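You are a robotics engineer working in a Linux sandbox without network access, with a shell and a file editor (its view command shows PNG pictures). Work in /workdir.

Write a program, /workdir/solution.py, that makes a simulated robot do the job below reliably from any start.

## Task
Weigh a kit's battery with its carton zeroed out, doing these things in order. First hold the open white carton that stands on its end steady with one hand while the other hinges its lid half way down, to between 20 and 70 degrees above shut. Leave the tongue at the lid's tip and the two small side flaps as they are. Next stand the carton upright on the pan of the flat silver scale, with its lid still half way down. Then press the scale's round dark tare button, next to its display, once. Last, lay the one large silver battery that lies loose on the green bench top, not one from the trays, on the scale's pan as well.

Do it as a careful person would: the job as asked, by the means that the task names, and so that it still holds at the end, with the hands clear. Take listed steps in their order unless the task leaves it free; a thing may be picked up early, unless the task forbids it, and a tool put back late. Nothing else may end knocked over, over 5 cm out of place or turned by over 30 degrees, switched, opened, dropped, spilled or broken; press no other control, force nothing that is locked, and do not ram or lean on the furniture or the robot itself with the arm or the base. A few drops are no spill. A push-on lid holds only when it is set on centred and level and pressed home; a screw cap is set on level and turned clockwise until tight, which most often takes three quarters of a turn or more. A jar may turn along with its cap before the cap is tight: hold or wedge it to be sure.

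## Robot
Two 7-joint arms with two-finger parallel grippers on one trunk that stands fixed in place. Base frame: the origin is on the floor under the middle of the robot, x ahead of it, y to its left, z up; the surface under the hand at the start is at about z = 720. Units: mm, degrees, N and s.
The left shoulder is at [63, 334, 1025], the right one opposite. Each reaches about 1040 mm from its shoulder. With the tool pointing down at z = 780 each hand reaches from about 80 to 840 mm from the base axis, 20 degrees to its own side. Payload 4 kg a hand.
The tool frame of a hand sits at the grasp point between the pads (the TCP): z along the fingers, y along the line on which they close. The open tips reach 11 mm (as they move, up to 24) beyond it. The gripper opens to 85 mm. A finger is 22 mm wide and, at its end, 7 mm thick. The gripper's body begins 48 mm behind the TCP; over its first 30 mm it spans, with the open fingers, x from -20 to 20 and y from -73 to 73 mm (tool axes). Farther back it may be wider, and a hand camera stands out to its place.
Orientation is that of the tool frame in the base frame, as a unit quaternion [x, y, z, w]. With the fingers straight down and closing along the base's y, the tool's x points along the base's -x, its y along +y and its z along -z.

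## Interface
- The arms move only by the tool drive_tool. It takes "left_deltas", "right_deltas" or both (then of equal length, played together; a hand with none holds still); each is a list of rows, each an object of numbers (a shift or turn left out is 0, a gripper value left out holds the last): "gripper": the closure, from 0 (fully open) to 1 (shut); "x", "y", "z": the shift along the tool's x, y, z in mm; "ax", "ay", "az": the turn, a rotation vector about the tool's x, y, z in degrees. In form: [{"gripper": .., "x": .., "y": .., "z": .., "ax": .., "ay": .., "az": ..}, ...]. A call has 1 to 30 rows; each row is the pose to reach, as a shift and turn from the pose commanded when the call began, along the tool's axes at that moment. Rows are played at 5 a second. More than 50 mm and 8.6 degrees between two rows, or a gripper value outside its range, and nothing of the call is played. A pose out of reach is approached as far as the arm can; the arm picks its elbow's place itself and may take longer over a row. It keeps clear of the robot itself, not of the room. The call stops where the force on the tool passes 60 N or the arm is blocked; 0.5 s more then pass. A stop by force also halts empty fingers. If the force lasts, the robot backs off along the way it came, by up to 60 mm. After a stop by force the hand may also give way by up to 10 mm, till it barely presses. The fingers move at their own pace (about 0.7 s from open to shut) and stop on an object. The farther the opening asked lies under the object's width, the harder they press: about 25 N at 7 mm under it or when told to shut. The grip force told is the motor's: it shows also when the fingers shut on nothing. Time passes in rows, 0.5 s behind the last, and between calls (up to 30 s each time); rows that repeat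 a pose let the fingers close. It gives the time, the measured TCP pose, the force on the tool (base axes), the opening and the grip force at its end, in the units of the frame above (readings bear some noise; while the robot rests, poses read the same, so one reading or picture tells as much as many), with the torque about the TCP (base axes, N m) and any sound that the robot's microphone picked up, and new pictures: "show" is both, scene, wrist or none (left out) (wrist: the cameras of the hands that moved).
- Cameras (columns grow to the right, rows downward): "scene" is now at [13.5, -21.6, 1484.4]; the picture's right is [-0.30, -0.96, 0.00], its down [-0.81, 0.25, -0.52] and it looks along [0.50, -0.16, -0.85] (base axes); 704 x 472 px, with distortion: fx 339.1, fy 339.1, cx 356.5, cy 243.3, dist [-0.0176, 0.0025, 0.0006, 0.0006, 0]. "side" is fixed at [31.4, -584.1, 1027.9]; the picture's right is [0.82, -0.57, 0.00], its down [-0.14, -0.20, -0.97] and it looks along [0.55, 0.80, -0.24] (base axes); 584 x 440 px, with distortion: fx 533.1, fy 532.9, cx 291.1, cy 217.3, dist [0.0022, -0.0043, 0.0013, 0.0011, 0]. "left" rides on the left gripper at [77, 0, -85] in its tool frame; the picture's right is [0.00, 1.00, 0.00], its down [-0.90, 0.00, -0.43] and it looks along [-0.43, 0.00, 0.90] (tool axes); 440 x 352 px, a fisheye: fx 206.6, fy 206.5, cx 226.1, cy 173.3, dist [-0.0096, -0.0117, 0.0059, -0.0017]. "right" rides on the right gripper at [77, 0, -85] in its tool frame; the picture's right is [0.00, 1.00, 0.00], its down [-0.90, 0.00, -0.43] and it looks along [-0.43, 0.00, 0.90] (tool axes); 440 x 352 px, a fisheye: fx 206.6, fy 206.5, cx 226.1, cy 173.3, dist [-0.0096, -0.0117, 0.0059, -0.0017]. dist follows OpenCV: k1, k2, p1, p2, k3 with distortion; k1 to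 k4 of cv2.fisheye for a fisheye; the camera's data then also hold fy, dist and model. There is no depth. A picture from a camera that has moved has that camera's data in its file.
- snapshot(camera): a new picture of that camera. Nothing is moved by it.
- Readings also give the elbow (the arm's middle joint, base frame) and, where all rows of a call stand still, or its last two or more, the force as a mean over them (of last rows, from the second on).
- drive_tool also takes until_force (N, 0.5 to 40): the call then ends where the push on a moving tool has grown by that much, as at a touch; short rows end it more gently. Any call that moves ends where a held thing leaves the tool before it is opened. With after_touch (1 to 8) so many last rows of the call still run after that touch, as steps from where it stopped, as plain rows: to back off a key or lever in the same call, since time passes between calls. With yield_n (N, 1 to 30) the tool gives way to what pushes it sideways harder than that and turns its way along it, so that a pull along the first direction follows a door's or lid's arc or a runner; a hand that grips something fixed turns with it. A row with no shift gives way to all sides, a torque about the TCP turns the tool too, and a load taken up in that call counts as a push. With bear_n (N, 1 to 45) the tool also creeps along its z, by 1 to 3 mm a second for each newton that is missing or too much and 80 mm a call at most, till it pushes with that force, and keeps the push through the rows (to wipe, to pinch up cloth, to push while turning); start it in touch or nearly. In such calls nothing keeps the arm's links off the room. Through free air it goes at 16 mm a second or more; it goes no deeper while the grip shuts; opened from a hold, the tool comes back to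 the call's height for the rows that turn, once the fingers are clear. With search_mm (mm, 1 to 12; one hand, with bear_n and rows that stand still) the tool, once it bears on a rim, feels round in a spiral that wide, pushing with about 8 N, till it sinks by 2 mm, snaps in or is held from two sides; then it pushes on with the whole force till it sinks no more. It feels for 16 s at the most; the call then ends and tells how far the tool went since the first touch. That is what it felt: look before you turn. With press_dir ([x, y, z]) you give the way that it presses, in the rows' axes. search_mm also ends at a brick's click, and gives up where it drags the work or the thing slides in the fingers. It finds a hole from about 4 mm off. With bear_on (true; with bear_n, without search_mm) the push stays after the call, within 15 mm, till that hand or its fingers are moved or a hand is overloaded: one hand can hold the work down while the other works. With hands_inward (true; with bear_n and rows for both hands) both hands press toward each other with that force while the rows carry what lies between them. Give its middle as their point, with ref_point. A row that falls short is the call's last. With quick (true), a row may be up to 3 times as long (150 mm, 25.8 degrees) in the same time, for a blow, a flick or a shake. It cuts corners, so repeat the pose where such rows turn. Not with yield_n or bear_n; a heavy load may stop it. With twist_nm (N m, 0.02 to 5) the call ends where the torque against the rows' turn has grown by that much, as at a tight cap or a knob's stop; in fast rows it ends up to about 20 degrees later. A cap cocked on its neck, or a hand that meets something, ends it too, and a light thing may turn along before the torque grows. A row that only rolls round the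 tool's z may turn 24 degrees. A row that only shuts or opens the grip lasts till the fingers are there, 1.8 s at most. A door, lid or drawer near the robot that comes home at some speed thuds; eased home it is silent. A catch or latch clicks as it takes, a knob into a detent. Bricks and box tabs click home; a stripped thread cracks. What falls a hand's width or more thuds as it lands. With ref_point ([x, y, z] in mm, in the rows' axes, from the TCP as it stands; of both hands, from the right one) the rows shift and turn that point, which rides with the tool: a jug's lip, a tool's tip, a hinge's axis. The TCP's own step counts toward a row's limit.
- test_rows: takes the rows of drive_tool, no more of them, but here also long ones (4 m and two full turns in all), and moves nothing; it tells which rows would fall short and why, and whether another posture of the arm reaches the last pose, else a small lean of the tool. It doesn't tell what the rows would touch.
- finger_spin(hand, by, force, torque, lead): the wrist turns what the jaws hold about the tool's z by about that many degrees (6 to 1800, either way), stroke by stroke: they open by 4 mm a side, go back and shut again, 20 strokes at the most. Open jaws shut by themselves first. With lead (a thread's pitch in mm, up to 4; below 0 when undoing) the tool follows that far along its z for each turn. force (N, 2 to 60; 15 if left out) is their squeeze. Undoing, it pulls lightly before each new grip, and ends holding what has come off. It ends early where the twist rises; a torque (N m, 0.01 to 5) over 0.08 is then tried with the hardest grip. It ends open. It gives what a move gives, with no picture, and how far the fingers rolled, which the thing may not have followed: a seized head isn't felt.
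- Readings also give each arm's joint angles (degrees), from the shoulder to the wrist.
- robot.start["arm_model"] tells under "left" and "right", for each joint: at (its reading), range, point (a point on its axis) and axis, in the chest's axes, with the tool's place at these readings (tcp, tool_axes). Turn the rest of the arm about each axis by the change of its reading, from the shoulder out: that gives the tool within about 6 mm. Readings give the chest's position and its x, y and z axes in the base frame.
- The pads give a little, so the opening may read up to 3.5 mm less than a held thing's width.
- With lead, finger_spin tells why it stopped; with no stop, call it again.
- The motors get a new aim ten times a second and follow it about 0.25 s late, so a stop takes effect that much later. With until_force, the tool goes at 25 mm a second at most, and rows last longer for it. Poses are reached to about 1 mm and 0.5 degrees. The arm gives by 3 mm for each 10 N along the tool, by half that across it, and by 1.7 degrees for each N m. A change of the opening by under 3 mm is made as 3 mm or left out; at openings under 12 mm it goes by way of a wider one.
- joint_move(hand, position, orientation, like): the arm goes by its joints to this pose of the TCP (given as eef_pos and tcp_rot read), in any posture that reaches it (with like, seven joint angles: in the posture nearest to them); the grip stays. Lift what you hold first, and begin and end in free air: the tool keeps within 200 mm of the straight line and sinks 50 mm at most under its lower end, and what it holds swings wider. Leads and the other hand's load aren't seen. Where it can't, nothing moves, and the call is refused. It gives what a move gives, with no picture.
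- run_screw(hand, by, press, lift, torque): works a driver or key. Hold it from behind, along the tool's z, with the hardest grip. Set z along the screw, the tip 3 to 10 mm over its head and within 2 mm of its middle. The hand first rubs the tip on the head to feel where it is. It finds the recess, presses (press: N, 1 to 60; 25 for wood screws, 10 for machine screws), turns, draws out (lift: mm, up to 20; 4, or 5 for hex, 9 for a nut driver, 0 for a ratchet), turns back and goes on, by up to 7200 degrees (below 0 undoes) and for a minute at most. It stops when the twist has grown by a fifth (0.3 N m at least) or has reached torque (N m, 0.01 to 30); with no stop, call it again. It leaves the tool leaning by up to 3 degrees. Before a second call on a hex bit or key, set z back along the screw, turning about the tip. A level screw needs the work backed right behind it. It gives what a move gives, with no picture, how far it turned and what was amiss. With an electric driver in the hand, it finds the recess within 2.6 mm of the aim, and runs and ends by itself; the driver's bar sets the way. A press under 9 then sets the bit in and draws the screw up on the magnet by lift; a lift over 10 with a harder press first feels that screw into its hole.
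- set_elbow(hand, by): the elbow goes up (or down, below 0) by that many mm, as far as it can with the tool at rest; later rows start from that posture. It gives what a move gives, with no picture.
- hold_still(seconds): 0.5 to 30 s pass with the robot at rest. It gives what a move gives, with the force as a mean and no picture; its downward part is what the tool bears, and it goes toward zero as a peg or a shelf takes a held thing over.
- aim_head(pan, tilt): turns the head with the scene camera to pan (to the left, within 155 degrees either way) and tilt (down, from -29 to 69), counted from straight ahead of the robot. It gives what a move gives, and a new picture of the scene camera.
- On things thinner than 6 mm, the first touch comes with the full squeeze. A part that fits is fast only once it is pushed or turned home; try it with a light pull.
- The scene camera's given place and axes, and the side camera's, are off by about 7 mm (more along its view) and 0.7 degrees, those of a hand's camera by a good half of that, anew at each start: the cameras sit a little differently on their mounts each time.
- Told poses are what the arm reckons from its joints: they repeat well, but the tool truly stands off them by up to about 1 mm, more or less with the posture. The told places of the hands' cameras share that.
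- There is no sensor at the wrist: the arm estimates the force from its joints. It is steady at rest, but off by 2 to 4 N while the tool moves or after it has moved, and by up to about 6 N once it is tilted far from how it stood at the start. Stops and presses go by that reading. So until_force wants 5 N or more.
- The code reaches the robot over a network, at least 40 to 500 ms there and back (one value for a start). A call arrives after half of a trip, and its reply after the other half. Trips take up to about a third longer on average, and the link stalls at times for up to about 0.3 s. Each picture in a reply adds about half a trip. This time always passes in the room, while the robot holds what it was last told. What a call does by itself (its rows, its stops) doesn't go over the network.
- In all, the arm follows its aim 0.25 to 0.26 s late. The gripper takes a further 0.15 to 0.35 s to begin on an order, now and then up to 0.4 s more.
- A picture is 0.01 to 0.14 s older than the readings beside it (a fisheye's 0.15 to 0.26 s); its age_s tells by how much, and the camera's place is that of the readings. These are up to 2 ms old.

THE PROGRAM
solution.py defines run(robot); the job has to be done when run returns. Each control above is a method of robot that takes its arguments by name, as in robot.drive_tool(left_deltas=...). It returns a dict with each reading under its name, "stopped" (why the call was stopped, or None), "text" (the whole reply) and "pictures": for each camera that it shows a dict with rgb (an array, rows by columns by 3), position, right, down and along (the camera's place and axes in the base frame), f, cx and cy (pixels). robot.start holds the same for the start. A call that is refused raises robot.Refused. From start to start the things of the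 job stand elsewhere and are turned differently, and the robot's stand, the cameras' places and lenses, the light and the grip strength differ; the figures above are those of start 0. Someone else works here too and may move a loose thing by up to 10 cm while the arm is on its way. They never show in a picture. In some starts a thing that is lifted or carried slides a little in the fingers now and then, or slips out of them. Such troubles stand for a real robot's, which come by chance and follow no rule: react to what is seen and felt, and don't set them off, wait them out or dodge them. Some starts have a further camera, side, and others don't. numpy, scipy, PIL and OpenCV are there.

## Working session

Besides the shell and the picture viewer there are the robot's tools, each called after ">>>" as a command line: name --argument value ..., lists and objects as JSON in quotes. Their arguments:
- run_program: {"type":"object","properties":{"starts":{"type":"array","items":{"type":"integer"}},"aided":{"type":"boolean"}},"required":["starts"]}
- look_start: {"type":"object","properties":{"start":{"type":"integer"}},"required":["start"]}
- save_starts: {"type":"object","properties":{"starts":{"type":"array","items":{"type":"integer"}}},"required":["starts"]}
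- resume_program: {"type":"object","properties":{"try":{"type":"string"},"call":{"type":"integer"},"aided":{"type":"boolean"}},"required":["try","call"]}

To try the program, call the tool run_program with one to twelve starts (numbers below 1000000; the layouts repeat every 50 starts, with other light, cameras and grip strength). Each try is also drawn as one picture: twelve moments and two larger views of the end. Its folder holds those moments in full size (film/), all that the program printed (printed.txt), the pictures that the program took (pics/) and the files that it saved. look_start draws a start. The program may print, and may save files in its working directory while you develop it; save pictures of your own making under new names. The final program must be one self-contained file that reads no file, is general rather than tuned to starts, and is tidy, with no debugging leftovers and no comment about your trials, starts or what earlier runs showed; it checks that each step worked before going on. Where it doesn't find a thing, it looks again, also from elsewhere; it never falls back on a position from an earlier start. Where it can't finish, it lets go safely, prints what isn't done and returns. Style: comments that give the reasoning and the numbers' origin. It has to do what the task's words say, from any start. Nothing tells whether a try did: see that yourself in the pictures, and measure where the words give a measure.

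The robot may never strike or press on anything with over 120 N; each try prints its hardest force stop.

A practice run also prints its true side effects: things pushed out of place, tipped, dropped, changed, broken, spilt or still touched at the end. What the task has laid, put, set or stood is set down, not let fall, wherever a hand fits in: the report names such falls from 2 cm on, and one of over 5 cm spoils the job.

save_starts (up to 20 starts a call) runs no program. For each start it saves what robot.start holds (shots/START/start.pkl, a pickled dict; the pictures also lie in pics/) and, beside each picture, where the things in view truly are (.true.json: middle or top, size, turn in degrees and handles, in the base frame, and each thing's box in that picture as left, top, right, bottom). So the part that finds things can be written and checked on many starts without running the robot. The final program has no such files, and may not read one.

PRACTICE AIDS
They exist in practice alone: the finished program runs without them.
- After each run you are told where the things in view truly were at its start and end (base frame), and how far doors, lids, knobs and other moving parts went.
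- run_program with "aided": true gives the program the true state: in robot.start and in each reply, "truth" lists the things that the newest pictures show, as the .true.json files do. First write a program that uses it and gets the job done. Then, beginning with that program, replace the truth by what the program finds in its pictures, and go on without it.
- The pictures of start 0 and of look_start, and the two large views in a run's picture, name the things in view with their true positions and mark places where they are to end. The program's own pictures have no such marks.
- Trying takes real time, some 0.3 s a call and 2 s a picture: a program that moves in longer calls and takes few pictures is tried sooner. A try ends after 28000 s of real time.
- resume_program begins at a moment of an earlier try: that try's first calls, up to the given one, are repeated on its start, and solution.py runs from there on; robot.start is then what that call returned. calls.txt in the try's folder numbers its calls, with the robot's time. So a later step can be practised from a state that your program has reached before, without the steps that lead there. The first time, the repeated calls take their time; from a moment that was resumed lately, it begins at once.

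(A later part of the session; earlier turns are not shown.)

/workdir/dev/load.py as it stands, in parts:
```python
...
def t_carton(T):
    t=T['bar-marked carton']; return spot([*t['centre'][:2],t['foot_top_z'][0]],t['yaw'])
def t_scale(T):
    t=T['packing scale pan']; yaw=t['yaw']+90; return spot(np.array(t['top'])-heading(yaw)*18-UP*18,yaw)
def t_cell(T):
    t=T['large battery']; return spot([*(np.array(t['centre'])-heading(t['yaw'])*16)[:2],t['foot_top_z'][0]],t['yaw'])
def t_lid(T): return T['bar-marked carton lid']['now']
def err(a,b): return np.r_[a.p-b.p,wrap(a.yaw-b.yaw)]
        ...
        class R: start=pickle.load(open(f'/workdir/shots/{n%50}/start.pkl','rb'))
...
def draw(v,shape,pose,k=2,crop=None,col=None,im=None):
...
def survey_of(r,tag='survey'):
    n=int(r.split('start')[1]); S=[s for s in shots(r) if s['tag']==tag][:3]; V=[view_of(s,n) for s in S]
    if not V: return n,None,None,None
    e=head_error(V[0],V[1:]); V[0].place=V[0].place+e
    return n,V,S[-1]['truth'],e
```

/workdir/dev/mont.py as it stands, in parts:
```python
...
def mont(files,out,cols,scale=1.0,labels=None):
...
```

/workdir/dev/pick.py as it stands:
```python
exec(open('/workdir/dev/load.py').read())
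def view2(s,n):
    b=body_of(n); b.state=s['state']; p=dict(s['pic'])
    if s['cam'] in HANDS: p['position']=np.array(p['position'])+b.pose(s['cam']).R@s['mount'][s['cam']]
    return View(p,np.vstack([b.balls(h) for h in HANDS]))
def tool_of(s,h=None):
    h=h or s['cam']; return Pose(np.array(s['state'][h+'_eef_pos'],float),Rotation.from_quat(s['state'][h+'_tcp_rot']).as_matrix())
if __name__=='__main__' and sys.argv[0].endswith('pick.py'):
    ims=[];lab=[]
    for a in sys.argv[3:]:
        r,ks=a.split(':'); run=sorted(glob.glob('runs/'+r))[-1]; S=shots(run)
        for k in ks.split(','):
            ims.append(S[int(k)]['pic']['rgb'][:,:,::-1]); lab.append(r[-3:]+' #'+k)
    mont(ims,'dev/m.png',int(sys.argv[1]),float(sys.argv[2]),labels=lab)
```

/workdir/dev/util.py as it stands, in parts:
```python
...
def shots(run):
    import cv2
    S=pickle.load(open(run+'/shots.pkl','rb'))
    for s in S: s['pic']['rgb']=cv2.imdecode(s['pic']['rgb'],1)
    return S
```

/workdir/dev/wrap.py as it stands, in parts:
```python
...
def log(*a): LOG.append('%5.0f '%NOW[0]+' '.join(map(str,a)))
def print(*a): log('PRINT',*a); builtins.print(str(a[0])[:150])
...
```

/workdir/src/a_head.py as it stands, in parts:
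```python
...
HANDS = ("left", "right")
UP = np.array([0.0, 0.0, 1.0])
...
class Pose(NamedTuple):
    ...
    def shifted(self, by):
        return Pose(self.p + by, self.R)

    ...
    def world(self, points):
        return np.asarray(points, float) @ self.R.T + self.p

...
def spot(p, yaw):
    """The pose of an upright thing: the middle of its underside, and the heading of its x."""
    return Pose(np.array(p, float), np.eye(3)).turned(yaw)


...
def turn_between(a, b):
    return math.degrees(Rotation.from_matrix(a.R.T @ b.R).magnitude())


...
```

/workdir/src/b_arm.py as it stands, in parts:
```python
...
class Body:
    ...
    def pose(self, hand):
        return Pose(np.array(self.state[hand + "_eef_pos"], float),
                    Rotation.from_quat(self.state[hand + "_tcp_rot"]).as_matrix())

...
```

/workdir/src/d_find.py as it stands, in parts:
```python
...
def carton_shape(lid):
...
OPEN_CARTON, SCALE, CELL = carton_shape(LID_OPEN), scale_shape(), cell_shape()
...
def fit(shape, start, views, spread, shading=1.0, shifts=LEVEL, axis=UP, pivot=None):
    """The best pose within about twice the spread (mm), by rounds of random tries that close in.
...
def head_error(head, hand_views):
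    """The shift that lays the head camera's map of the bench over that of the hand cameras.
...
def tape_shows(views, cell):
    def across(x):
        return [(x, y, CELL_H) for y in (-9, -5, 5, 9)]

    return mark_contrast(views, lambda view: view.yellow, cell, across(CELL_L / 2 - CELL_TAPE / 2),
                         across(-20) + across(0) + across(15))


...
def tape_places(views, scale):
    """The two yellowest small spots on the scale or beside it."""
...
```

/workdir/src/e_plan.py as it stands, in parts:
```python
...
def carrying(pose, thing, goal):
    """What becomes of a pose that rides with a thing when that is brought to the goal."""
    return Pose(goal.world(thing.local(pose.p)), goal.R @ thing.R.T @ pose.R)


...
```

View /workdir/dev/m.png

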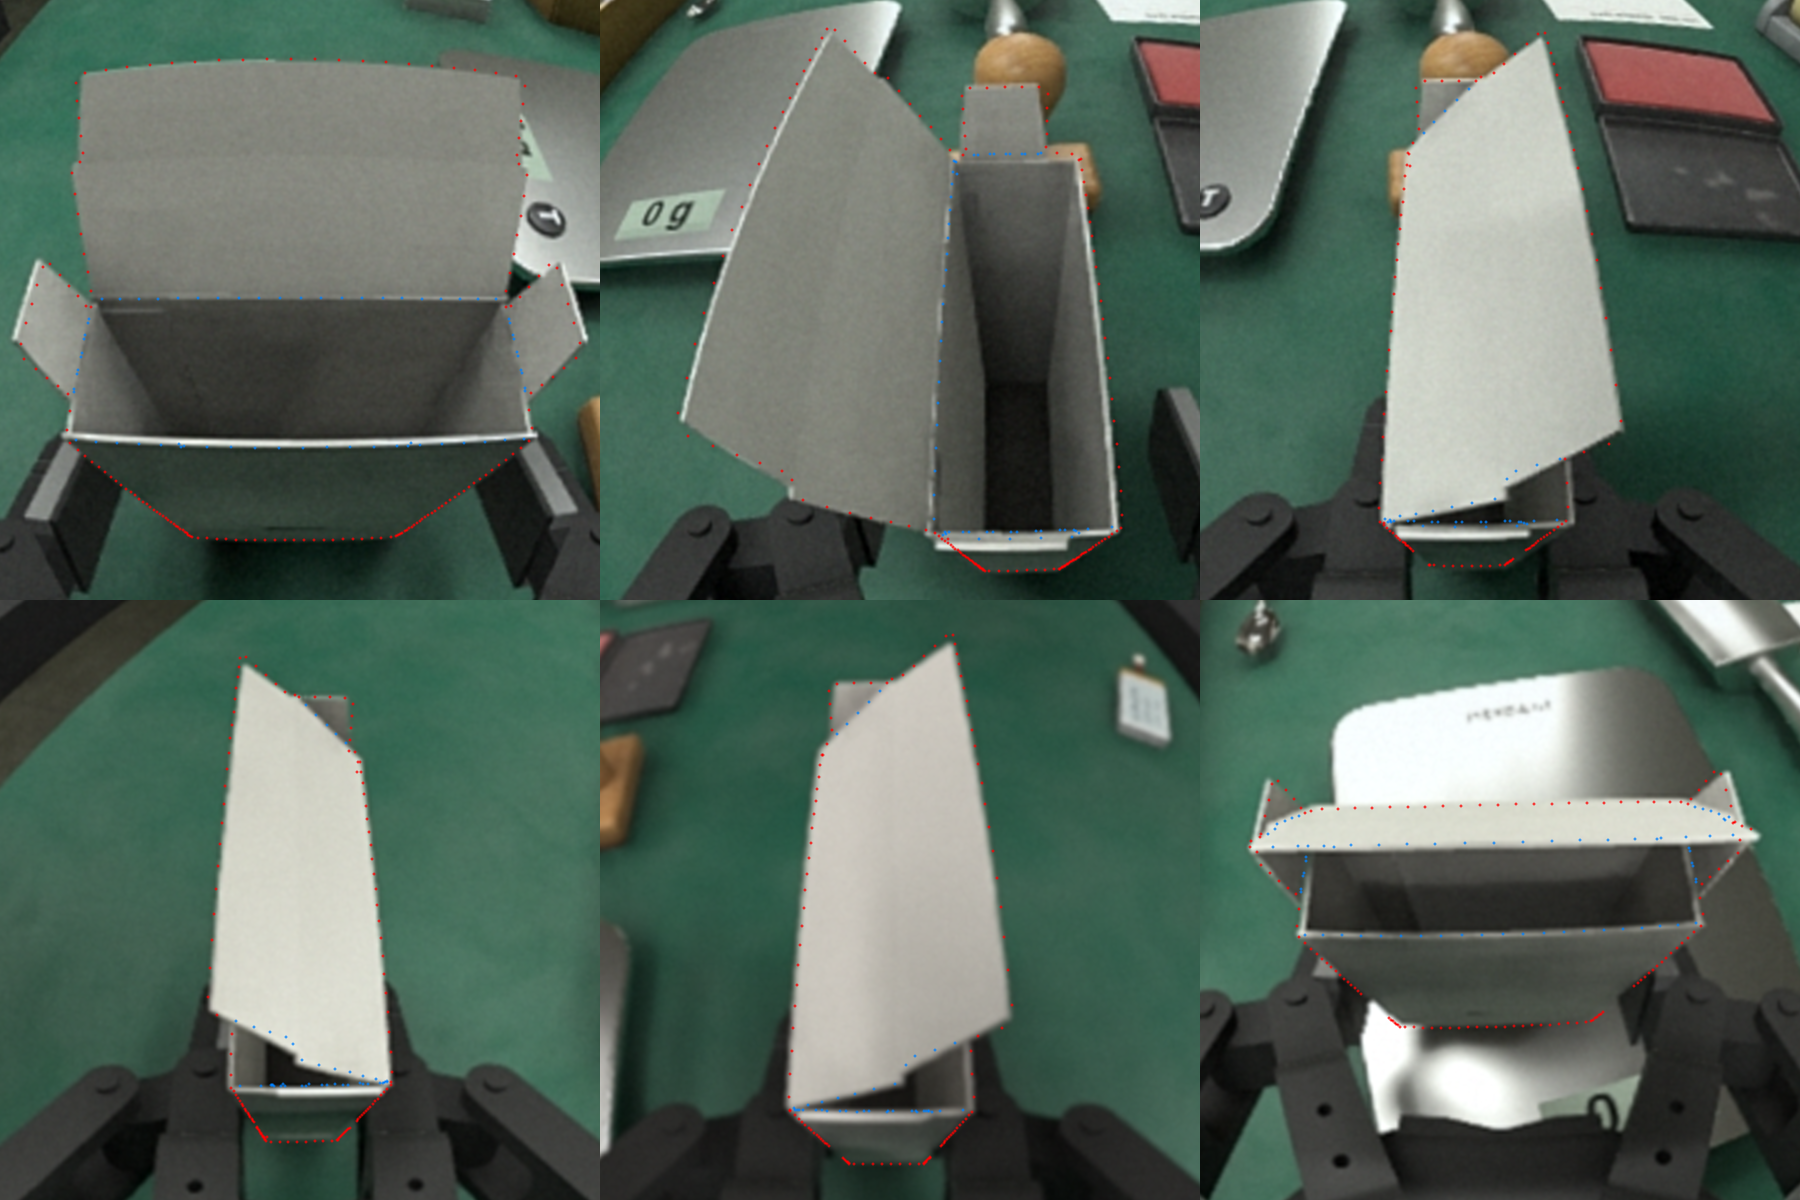

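```bash
cd /workdir; cat > dev/t.py <<'EOF'
exec(open('/workdir/dev/pick.py').read())
def in_fingers2(shape, expected, tool, view):
    def near(drop, spread):
        return fit(shape, expected.shifted(-UP * drop), [view], spread, shifts=[UP], axis=tool.R[:, 1], pivot=tool.p)
    same = near(0.0, 2.0)
    moved = max((near(drop, 4.0) for drop in (8.0, 18.0, 28.0)), key=lambda found: found.score)
    return same,moved
for n in (0,2,8,11):
    S=shots(f'runs/009_start{n}')
    for k,s in enumerate(S):
        if s['tag'] in('fold_lid','close_on_carton'): ref=s; new=True
        if s['tag']=='carry_carton':
            sh=carton_shape(round(t_lid(ref['truth'])))
            if new:
                t0=tool_of(ref); c0=t_carton(ref['truth'])
                f0=fit(sh,c0,[view2(ref,n)],2.0,shifts=np.eye(3)); c0=f0.pose; new=False; print('ref',round(f0.score,2))
            t=tool_of(s); ex=carrying(c0,t0,t); ex0=carrying(t_carton(ref['truth']),t0,t)
            a,b=in_fingers2(sh,ex,t,view2(s,n)); T=s['truth']['bar-marked carton']
            d=lambda f:'dz %5.1f rock %4.1f sc %.2f'%((f.pose.world([0,0,49])-ex.world([0,0,49]))[2],turn_between(f.pose,ex),f.score)
            print(n,k,d(a),'|',d(b),'| true dz %5.1f tilt %.1f exp tilt %.1f'%(T['centre'][2]-ex0.world([0,0,49])[2],T['tilt'],ex0.tilt))
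EOF
time python dev/t.py
```

```text
ref 0.82
0 14 dz  -1.4 rock  0.3 sc 0.69 | dz  -1.5 rock  0.3 sc 0.68 | true dz   0.2 tilt 0.0 exp tilt 0.0
0 17 dz  -1.1 rock  0.2 sc 0.73 | dz  -1.1 rock  0.3 sc 0.73 | true dz   0.8 tilt 0.0 exp tilt 0.5
0 18 dz -16.7 rock  0.3 sc 0.05 | dz -32.6 rock  2.8 sc 0.54 | true dz -31.8 tilt 0.0 exp tilt 0.5
ref 0.83
0 30 dz -10.3 rock  0.3 sc 0.38 | dz -10.1 rock  4.1 sc 0.41 | true dz   0.0 tilt 0.0 exp tilt 0.1
0 31 dz   9.9 rock  3.4 sc 0.41 | dz -12.9 rock  0.1 sc 0.41 | true dz   0.2 tilt 0.0 exp tilt 0.4
0 32 dz  10.1 rock  2.9 sc 0.43 | dz -11.0 rock  0.4 sc 0.41 | true dz   0.1 tilt 0.0 exp tilt 0.2
0 33 dz -10.8 rock  0.5 sc 0.42 | dz -10.8 rock  0.5 sc 0.42 | true dz   0.1 tilt 0.0 exp tilt 0.1
0 34 dz -13.4 rock  1.0 sc 0.40 | dz -14.4 rock 18.7 sc 0.41 | true dz  -0.2 tilt 0.0 exp tilt 0.5
0 35 dz -10.8 rock  0.8 sc 0.41 | dz  -7.8 rock  0.5 sc 0.40 | true dz   0.3 tilt 1.0 exp tilt 0.5
0 36 dz -12.4 rock  0.7 sc 0.43 | dz -10.9 rock  0.6 sc 0.42 | true dz   0.6 tilt 0.0 exp tilt 0.2
0 37 dz   5.5 rock  1.8 sc 0.41 | dz -10.8 rock  0.3 sc 0.42 | true dz   0.6 tilt 0.0 exp tilt 0.1
0 38 dz   6.4 rock  2.1 sc 0.38 | dz -11.5 rock  8.6 sc 0.38 | true dz   0.0 tilt 0.0 exp tilt 0.3
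ref 0.72
2 28 dz   0.9 rock  0.1 sc 0.73 | dz   0.9 rock  0.1 sc 0.73 | true dz  -0.3 tilt 0.0 exp tilt 0.0
2 29 dz   0.6 rock  0.1 sc 0.71 | dz   0.5 rock  0.2 sc 0.71 | true dz   0.1 tilt 0.0 exp tilt 0.0
2 32 dz   0.9 rock  0.1 sc 0.68 | dz   0.9 rock  0.1 sc 0.68 | true dz  -0.6 tilt 3.0 exp tilt 3.3
2 33 dz   0.4 rock  0.1 sc 0.60 | dz   0.5 rock  0.1 sc 0.60 | true dz  -0.2 tilt 3.0 exp tilt 3.4
2 34 dz   0.3 rock  0.1 sc 0.53 | dz   0.3 rock  0.1 sc 0.53 | true dz  -0.2 tilt 3.0 exp tilt 3.4
2 35 dz   0.3 rock  0.1 sc 0.48 | dz   0.3 rock  0.1 sc 0.48 | true dz  -0.2 tilt 3.0 exp tilt 3.4
2 36 dz   0.5 rock  0.4 sc 0.48 | dz   0.5 rock  0.5 sc 0.48 | true dz  -0.1 tilt 3.0 exp tilt 2.8
2 37 dz  -0.1 rock  0.4 sc 0.48 | dz  -0.0 rock  0.5 sc 0.48 | true dz  -0.3 tilt 3.0 exp tilt 3.3
2 38 dz   0.0 rock  0.2 sc 0.51 | dz   0.1 rock  0.2 sc 0.51 | true dz  -0.4 tilt 3.0 exp tilt 3.3
2 39 dz   0.1 rock  0.1 sc 0.49 | dz  -0.4 rock  0.2 sc 0.49 | true dz   0.2 tilt 3.0 exp tilt 3.3
2 40 dz   0.3 rock  0.2 sc 0.51 | dz   0.3 rock  0.3 sc 0.51 | true dz  -0.0 tilt 3.0 exp tilt 3.3
2 41 dz   0.3 rock  0.2 sc 0.51 | dz  -0.2 rock  0.5 sc 0.51 | true dz  -0.1 tilt 3.0 exp tilt 3.3
2 42 dz   0.4 rock  0.0 sc 0.61 | dz   0.4 rock  0.0 sc 0.61 | true dz  -0.3 tilt 3.0 exp tilt 3.3
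2 43 dz   0.8 rock  0.4 sc 0.58 | dz   0.8 rock  0.4 sc 0.59 | true dz  -0.5 tilt 3.0 exp tilt 3.3
2 44 dz   0.7 rock  0.3 sc 0.72 | dz   0.7 rock  0.3 sc 0.72 | true dz   0.2 tilt 3.0 exp tilt 3.3
ref 0.8
8 14 dz  -0.8 rock  0.2 sc 0.80 | dz  -0.8 rock  0.2 sc 0.80 | true dz  -0.3 tilt 0.0 exp tilt 0.0
8 17 dz  -0.9 rock  0.2 sc 0.78 | dz  -0.9 rock  0.2 sc 0.78 | true dz  -0.0 tilt 1.0 exp tilt 1.3
8 18 dz   0.1 rock  0.1 sc 0.81 | dz   0.0 rock  0.1 sc 0.81 | true dz   0.3 tilt 1.0 exp tilt 1.2
8 19 dz  -0.3 rock  0.1 sc 0.82 | dz  -0.3 rock  0.1 sc 0.82 | true dz  -0.1 tilt 1.0 exp tilt 0.9
8 20 dz  -0.6 rock  0.2 sc 0.78 | dz  -0.6 rock  0.3 sc 0.78 | true dz   0.0 tilt 1.0 exp tilt 1.0
8 21 dz  -0.5 rock  0.3 sc 0.80 | dz  -0.5 rock  0.4 sc 0.80 | true dz   0.4 tilt 1.0 exp tilt 1.4
8 22 dz  -0.5 rock  0.5 sc 0.76 | dz  -0.5 rock  0.5 sc 0.76 | true dz  -0.5 tilt 1.0 exp tilt 0.9
8 23 dz  -0.4 rock  0.2 sc 0.73 | dz  -0.4 rock  0.3 sc 0.73 | true dz   0.2 tilt 1.0 exp tilt 1.2
8 24 dz  -1.3 rock  0.4 sc 0.71 | dz  -1.2 rock  0.4 sc 0.70 | true dz  -0.1 tilt 1.0 exp tilt 1.1
8 25 dz  -0.8 rock  0.4 sc 0.70 | dz  -0.9 rock  0.5 sc 0.70 | true dz  -0.3 tilt 1.0 exp tilt 1.1
8 26 dz  -1.7 rock  0.8 sc 0.67 | dz  -1.7 rock  0.9 sc 0.67 | true dz  -0.2 tilt 1.0 exp tilt 1.1
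ref 0.76
11 14 dz  -1.2 rock  0.2 sc 0.74 | dz  -1.3 rock  0.3 sc 0.74 | true dz   0.2 tilt 0.0 exp tilt 0.0
11 17 dz   0.1 rock  0.3 sc 0.80 | dz   0.0 rock  0.4 sc 0.81 | true dz   0.2 tilt 8.0 exp tilt 8.2
11 20 dz   0.4 rock  0.4 sc 0.81 | dz   0.4 rock  0.4 sc 0.81 | true dz   0.1 tilt 5.0 exp tilt 5.1
11 23 dz  -2.0 rock  0.2 sc 0.66 | dz  -1.9 rock  0.2 sc 0.65 | true dz  -0.2 tilt 1.0 exp tilt 1.4
11 26 dz  -0.1 rock  0.2 sc 0.73 | dz  -0.2 rock  0.3 sc 0.73 | true dz  -0.3 tilt 0.0 exp tilt 0.4
11 29 dz   0.2 rock  0.2 sc 0.79 | dz   0.2 rock  0.3 sc 0.79 | true dz   0.2 tilt 5.0 exp tilt 4.9
11 30 dz  -0.7 rock  0.0 sc 0.76 | dz  -0.3 rock  0.1 sc 0.76 | true dz   0.2 tilt 5.0 exp tilt 5.2
11 31 dz   0.2 rock  0.4 sc 0.77 | dz   0.2 rock  0.5 sc 0.78 | true dz  -0.2 tilt 5.0 exp tilt 4.9
11 32 dz  -0.0 rock  0.3 sc 0.76 | dz   0.0 rock  0.6 sc 0.77 | true dz   0.6 tilt 5.0 exp tilt 4.8
11 33 dz   0.7 rock  0.2 sc 0.73 | dz   0.6 rock  0.4 sc 0.73 | true dz   0.7 tilt 5.0 exp tilt 4.8
11 34 dz  -1.8 rock  0.2 sc 0.66 | dz  -1.9 rock  0.1 sc 0.66 | true dz   0.0 tilt 5.0 exp tilt 5.0
11 35 dz  -0.3 rock  0.4 sc 0.70 | dz  -0.4 rock  0.7 sc 0.72 | true dz   0.4 tilt 5.0 exp tilt 5.0
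11 38 dz  -0.5 rock  0.4 sc 0.71 | dz  -0.5 rock  0.8 sc 0.72 | true dz  -0.1 tilt 1.0 exp tilt 0.9
11 39 dz  -0.4 rock  0.4 sc 0.73 | dz  -0.4 rock  0.3 sc 0.73 | true dz   0.3 tilt 1.0 exp tilt 0.9
11 40 dz  -2.1 rock  1.0 sc 0.58 | dz  -1.9 rock  0.3 sc 0.58 | true dz  -0.2 tilt 1.0 exp tilt 1.1
11 43 dz  -0.5 rock  0.3 sc 0.64 | dz  -0.5 rock  0.3 sc 0.64 | true dz   0.4 tilt 1.0 exp tilt 0.5
11 44 dz  -0.9 rock  0.1 sc 0.62 | dz  -0.9 rock  0.3 sc 0.62 | true dz   0.1 tilt 1.0 exp tilt 1.2
ref 0.59
11 55 dz   1.9 rock  0.6 sc 0.58 | dz   1.9 rock  0.7 sc 0.58 | true dz  -0.4 tilt 0.0 exp tilt 0.0
11 56 dz   1.2 rock  2.1 sc 0.53 | dz -20.7 rock  3.8 sc 0.62 | true dz  -1.1 tilt 2.0 exp tilt 0.3
11 57 dz   1.0 rock  2.0 sc 0.59 | dz -21.2 rock  4.9 sc 0.61 | true dz  -0.5 tilt 2.0 exp tilt 0.3
11 58 dz  -2.6 rock  6.7 sc 0.66 | dz  -2.6 rock  7.6 sc 0.63 | true dz  -4.6 tilt 5.0 exp tilt 0.4
11 61 dz  -3.5 rock  6.5 sc 0.67 | dz  -3.8 rock  7.5 sc 0.65 | true dz  -4.7 tilt 1.0 exp tilt 6.8
11 62 dz  -3.0 rock  6.3 sc 0.67 | dz  -3.4 rock  7.1 sc 0.67 | true dz  -4.9 tilt 1.0 exp tilt 6.6
ref 0.74
11 77 dz   1.7 rock  0.0 sc 0.67 | dz   1.7 rock  0.1 sc 0.67 | true dz  -0.1 tilt 0.0 exp tilt 0.0
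11 78 dz   0.7 rock  0.7 sc 0.66 | dz   0.7 rock  0.7 sc 0.66 | true dz   0.2 tilt 0.0 exp tilt 0.0
real	0m31.084s
user	0m30.888s
sys	0m0.764s
```

```bash
cd /workdir; cat > dev/t.py <<'EOF'
exec(open('/workdir/dev/pick.py').read())
ims=[]
def case(V,T,name):
    sc=t_scale(T); c=t_cell(T)
    f=fit(CELL,c,V,3.0)
    tp=tape_places(V,sc); tape=c.world([28,0,9])
    print(name,'fit',err(f.pose,c),round(f.score,2),'tape %.2f'%tape_shows(V,f.pose),'each',[(round(fit(CELL,c,[v],2.0).score,2),round(float(tape_shows([v],fit(CELL,c,[v],2.0).pose)),2)) for v in V],'places',[(p-tape)[:2].round() for p in tp])
    for v in V: ims.append(draw(v,CELL,f.pose,4,240))
for n,k in ((11,98),(11,101),(0,58),(2,64)):
    S=shots(f'runs/009_start{n}'); V=[view2(s,n) for s in S[k:k+3]]; V[2].place+=head_error(V[2],V[:2]); case(V,S[k+2]['truth'],(n,k))
for n in (8,15,9,14):
    n,V,T,e=survey_of(f'runs/008_start{n}','end'); case(V[1:]+V[:1],T,n)
mont(ims,'dev/m.png',6)
EOF
time python dev/t.py
```

```text
(11, 98) fit [-2.7 -3.6  0.   1.7] 0.36 tape 0.15 each [(0.0, 0.0), (0.0, 0.0), (0.36, 0.15)] places [array([-73., -95.]), array([87.,  5.])]
(11, 101) fit [-2.2 -3.9  0.   0.8] 0.56 tape 0.41 each [(0.62, 0.4), (0.42, 0.46), (0.37, 0.15)] places [array([-1.,  1.]), array([87., 29.])]
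(0, 58) fit [ 2.1 -3.6  0.   1.7] 0.58 tape 0.40 each [(0.55, 0.0), (0.49, 0.33), (0.41, 0.21)] places [array([ 3., -4.]), array([91., 32.])]
(2, 64) fit [-0.5  1.1  0.  -0.8] 0.56 tape 0.41 each [(0.36, 0.03), (0.51, 0.17), (0.47, 0.43)] places [array([-10.,   6.]), array([ -14., -114.])]
8 fit [-0.5 -5.7  0.   0.8] 0.56 tape 0.20 each [(0.49, 0.0), (0.48, 0.0), (0.43, 0.21)] places [array([ 0., -2.]), array([-24., 138.])]
15 fit [ 2.9 -2.2  0.   1.3] 0.58 tape 0.30 each [(0.59, 0.0), (0.39, 0.0), (0.45, 0.26)] places [array([-49., -43.]), array([-85., -99.])]
9 fit [8.  2.3 0.  0.6] 0.39 tape 0.14 each [(0.0, 0.0), (0.0, 0.0), (0.4, 0.13)] places [array([92.,  1.]), array([-64., -87.])]
14 fit [ 4.6 -6.2  0.   1.6] 0.63 tape 0.53 each [(0.64, 0.49), (0.48, 0.32), (0.41, 0.16)] places [array([ 6., -3.]), array([ 94., -19.])]
real	0m13.040s
user	0m12.168s
sys	0m1.174s
```

View /workdir/dev/m.png

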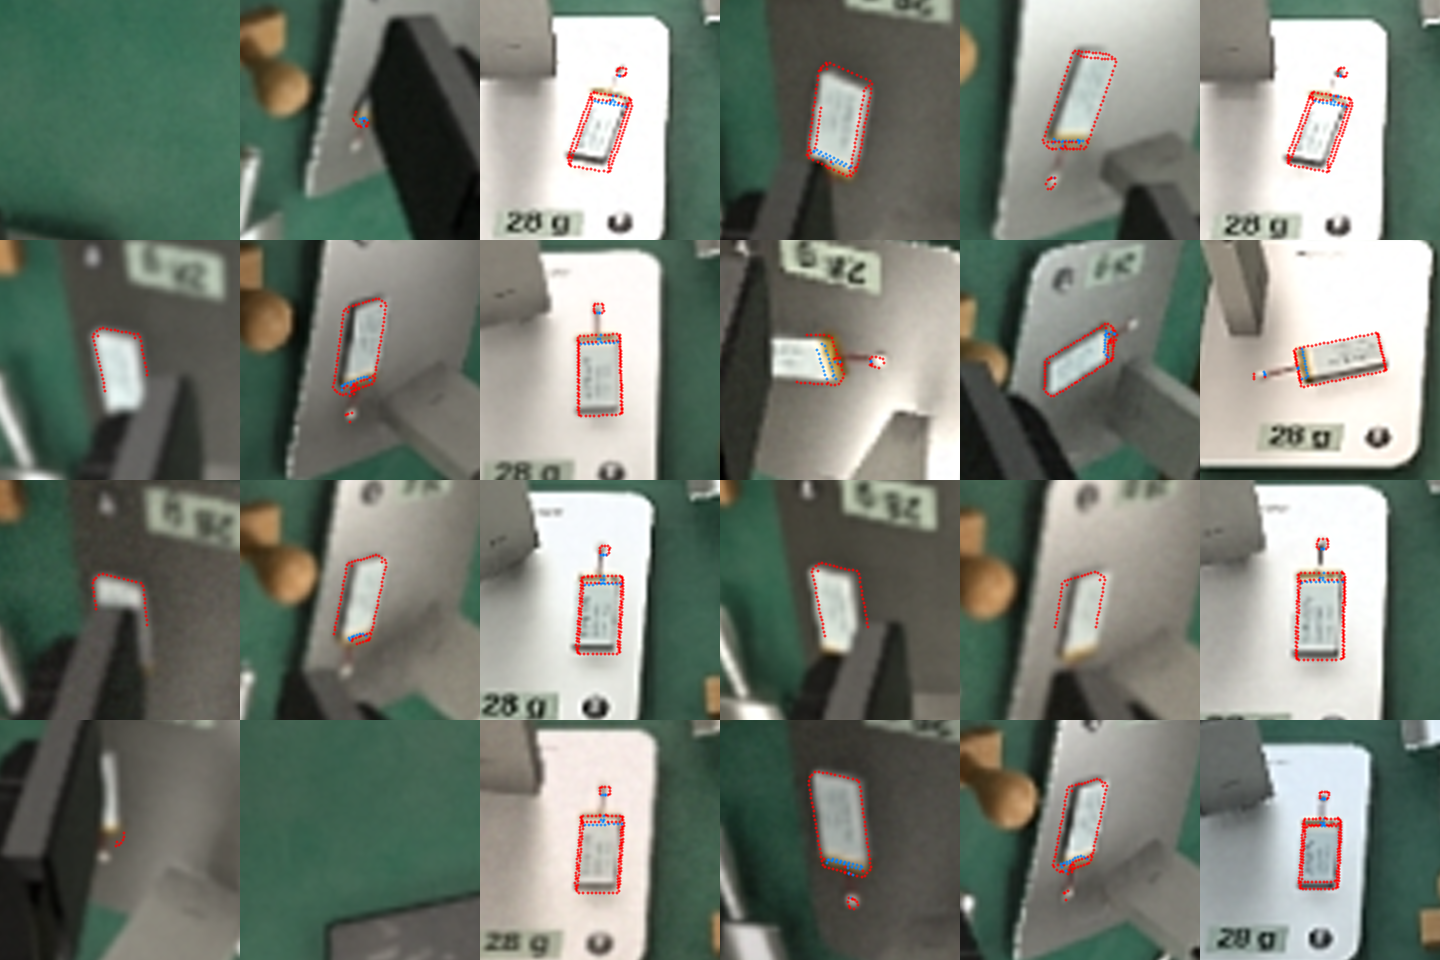

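```bash
cd /workdir; cat > dev/t.py <<'EOF'
exec(open('/workdir/dev/pick.py').read())
import re
for n in (0,2,8,11):
    S=shots(f'runs/009_start{n}')
    print(n,[ (k,s['cam'],s['mount'][s['cam']].round(1)) for k,s in enumerate(S) if s['cam'] in HANDS and k and (s['mount'][s['cam']]!=S[k-1]['mount'][s['cam']]).any()])
    for l in open(f'runs/009_start{n}/log.txt'):
        m=re.search(r'still #(\d+) (\w+) .* was \((\S+) (\S+) (\S+) y(\S+) ',l)
        if not m: continue
        k=int(m[1]); s=S[k]; v=view2(s,n); T=s['truth']; was=spot([float(m[i]) for i in (3,4,5)],float(m[6]))
        if s['cam'] in HANDS: v.place=v.place+tool_of(s).R@(S[2]['mount'][s['cam']]-s['mount'][s['cam']])
        sh,tr={'carton':(lambda:(carton_shape(round(t_lid(T))),t_carton(T))),'scale':lambda:(SCALE,t_scale(T)),'battery':lambda:(CELL,t_cell(T))}[m[2]]()
        a=fit(sh,was,[v],4.0); b=fit(sh,a.pose,[v],1.5,shifts=np.eye(3))
        print(' ',k,m[2],err(a.pose,tr),'%.2f'%a.score,err(b.pose,tr),'%.2f'%b.score)
EOF
time python dev/t.py
```

```text
0 [(10, 'left', array([-0.8, -0.9, -0.3])), (28, 'left', array([-1.6,  1.2,  0.3]))]
  5 carton [ 0.1 -1.9  0.   0.6] 0.71 [ 0.  -0.9  4.   0.3] 0.72
  6 carton [ 0.   1.9  0.  -0.4] 0.79 [-0.   2.8  2.  -0.2] 0.81
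  7 carton [-0.3  2.2  0.  -0.3] 0.81 [-0.3  2.2  0.  -0.3] 0.81
  8 carton [-0.7  1.9  0.   0.4] 0.74 [-0.7  1.4 -0.6  0.1] 0.77
  19 carton [0.2 0.4 0.  0.1] 0.75 [ 0.2  0.6  0.4 -0.4] 0.75
  23 carton [ 2.  -1.2  0.   0.8] 0.70 [2.  1.2 8.6 0.9] 0.71
  24 carton [0.9 1.4 0.  1.6] 0.79 [0.6 2.9 2.7 0.5] 0.81
  25 carton [0.7 1.5 0.  1.2] 0.78 [0.7 2.3 1.6 0.9] 0.80
  26 carton [0.2 1.5 0.  0.1] 0.81 [ 0.6  2.2  1.  -0.3] 0.83
  39 carton [-0.6  2.   0.   0.2] 0.65 [-1.7  4.7  4.7 -0.8] 0.66
  43 scale [ 0.  -1.9  0.   0.5] 0.70 [-1.8 -5.7 10.9 -0.8] 0.71
  44 scale [ 2.5 -1.1  0.  -0.2] 0.77 [ 2.5 -1.1  0.  -0.2] 0.77
  49 battery [-2.9  1.3  0.  -1.6] 0.68 [-0.8  0.9  5.9  0.6] 0.69
  50 battery [-2.9 -2.6  0.   1.2] 0.76 [-2.6 -1.1  5.4 -0.7] 0.78
  51 battery [-2.8 -3.4  0.   1. ] 0.75 [-2.4 -2.3  3.4 -0.5] 0.81
  52 battery [-2.4 -3.8  0.  -0.6] 0.78 [-2.1 -2.2  3.8  0.3] 0.84
2 [(24, 'right', array([-1.4, -3.1,  3.1]))]
  5 carton [1.6 0.1 0.  0. ] 0.75 [1.4 0.1 1.9 0.1] 0.75
  6 carton [ 1.5 -1.1  0.   0.6] 0.65 [ 1.4  0.7 -1.8 -0. ] 0.75
  7 carton [ 1.6 -1.2  0.   0.1] 0.51 [ 1.5  0.5 -2.   0.7] 0.73
  8 carton [ 1.6 -0.   0.   0.1] 0.35 [ 1.5  0.3 -1.8 -0. ] 0.65
  12 carton [ 1.1 -0.1  0.  -0.4] 0.75 [ 0.8 -0.5  3.  -0.4] 0.76
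  13 carton [ 1.4 -1.2  0.   0.6] 0.67 [ 1.2  0.9 -1.7 -0.1] 0.77
  14 carton [ 1.6 -1.   0.  -0.2] 0.52 [ 1.5  0.7 -2.   0.4] 0.75
  15 carton [ 1.5 -0.4  0.  -0.1] 0.36 [ 1.5 -0.  -1.8  0.2] 0.65
  19 carton [ 1.2 -0.2  0.  -0.5] 0.75 [ 0.2 -0.4  6.5  0.4] 0.78
  20 carton [ 0.1 -1.3  0.  -0.5] 0.74 [-0.9 -1.3  1.5 -0.7] 0.74
  21 carton [ 1.1 -1.   0.  -0.4] 0.67 [ 1.2 -1.2 -1.  -0.2] 0.69
  22 carton [ 1.7 -0.9  0.   0.6] 0.52 [ 2.  -1.1 -0.8  0.5] 0.67
  45 carton [ 1.5 -0.3  0.   0.7] 0.75 [ 0.7 -0.2  0.9  0.5] 0.75
  49 scale [ 0.8  2.1  0.  -0.3] 0.76 [ 0.2  2.9  5.4 -0. ] 0.77
  50 scale [ 1.8  1.1  0.  -0.4] 0.71 [ 1.7  0.9  0.6 -0.5] 0.71
  55 battery [-1.9  3.7  0.   0.6] 0.74 [-2.8  2.1  4.3  0.3] 0.74
  56 battery [-1.6  1.4  0.   0.8] 0.77 [-1.6  1.4  0.   0.8] 0.77
  57 battery [-1.2  1.   0.  -0.5] 0.79 [-1.2  0.9  0.1 -0.5] 0.79
  58 battery [-0.8  1.1  0.  -0.9] 0.79 [-0.6  1.4 -0.7 -0.7] 0.79
8 [(10, 'left', array([ 0.1,  2. , -1.9]))]
  5 carton [ 1.  -3.1  0.  -0.8] 0.69 [ 1.9 -1.8  5.5 -0.6] 0.71
  6 carton [ 1.5  0.3  0.  -0.1] 0.75 [ 2.7  2.1  3.2 -0.6] 0.80
  7 carton [ 1.6  1.6  0.  -0.3] 0.76 [ 2.4  2.4  1.9 -0.2] 0.80
  8 carton [ 1.   0.8  0.  -0.4] 0.79 [ 1.1  0.8  0.3 -0.5] 0.79
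  27 carton [-0.2  0.4  0.  -1.6] 0.64 [-1.1  2.1  2.7 -1.5] 0.65
  31 scale [-0.3 -0.8  0.   0.5] 0.73 [-0.9 -1.9  2.6 -0.1] 0.74
  32 scale [ 2.5 -1.2  0.  -0.9] 0.76 [ 2.5 -0.5 -1.  -0.6] 0.76
  37 battery [ 2.9 -0.5  0.  -1.3] 0.67 [ 4.1 -1.5  6.6 -1.2] 0.68
  38 battery [-0.3  2.6  0.  -0.1] 0.72 [ 1.8 -0.4  5.8 -0. ] 0.74
  39 battery [-0.   1.3  0.  -0.8] 0.75 [ 0.7  0.3  3.2 -0.1] 0.77
  40 battery [-0.4  1.2  0.  -0.4] 0.78 [ 0.2  0.7  2.  -0.2] 0.80
11 [(10, 'right', array([ 2.8, -2.7, -7.2])), (75, 'left', array([-1.3, -0.3,  1.8]))]
  5 carton [-1.7  2.2  0.  -0.8] 0.70 [-0.7 -0.1  7.5 -0.5] 0.74
  6 carton [ 1.6 -0.4  0.   0.7] 0.79 [ 2.  -1.3  1.5  0.6] 0.80
  7 carton [1.1 0.4 0.  0.4] 0.76 [ 1.4 -0.3  0.7  0.1] 0.77
  8 carton [ 1.8 -0.7  0.   0.2] 0.78 [ 1.7 -0.6 -0.2  0.2] 0.78
  48 carton [4.1 0.4 0.  0.6] 0.48 [ 4.6  0.5 -4.7  0.6] 0.49
  49 carton [ 1.  -0.4  0.   0. ] 0.61 [-0.2 -0.3  1.  -1. ] 0.61
  50 carton [ 1.2  0.5  0.  -2.3] 0.63 [ 0.6  0.1  1.  -1.9] 0.63
  51 carton [ 0.7 -0.9  0.  -0.2] 0.59 [ 0.7 -1.1  0.2  0.3] 0.59
  63 carton [ 1.9 -1.5  0.   0.2] 0.73 [ 1.1 -1.8  2.3  0.3] 0.76
  70 carton [ 2.3 -1.3  0.   1.8] 0.61 [ 1.5 -2.1  6.8  1.7] 0.61
  71 carton [-2.1 -2.1  0.   0.5] 0.73 [-1.7 -2.  -0.3  0.7] 0.73
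  72 carton [-1.2 -1.8  0.   0. ] 0.74 [-0.9 -1.7 -0.3  0.3] 0.74
  73 carton [-1.2 -2.1  0.   0.3] 0.64 [ 0.5 -1.7 -1.4  0.1] 0.72
  79 carton [-1.1 -1.4  0.  -0.1] 0.74 [-1.1 -1.4  0.  -0.1] 0.74
  83 scale [ 0.5 -0.4  0.   0.2] 0.71 [ 0.4 -0.4  1.   0.3] 0.72
  84 scale [ 1.7 -0.6  0.  -0.1] 0.77 [ 2.  -0.4 -1.  -0. ] 0.78
  89 battery [-0.7 -0.2  0.   1.4] 0.70 [ 1.6 -0.7  8.2  0.3] 0.71
  90 battery [ 0.5 -1.7  0.   0.6] 0.77 [ 0.9 -1.6  1.9  0.2] 0.76
  91 battery [ 0.1 -1.6  0.   0.6] 0.78 [-0.1 -1.5 -0.8  0.7] 0.78
  92 battery [-0.1 -1.4  0.   0.8] 0.81 [-0.  -1.3 -0.2  0.7] 0.81
real	0m20.589s
user	0m20.478s
sys	0m0.570s
```

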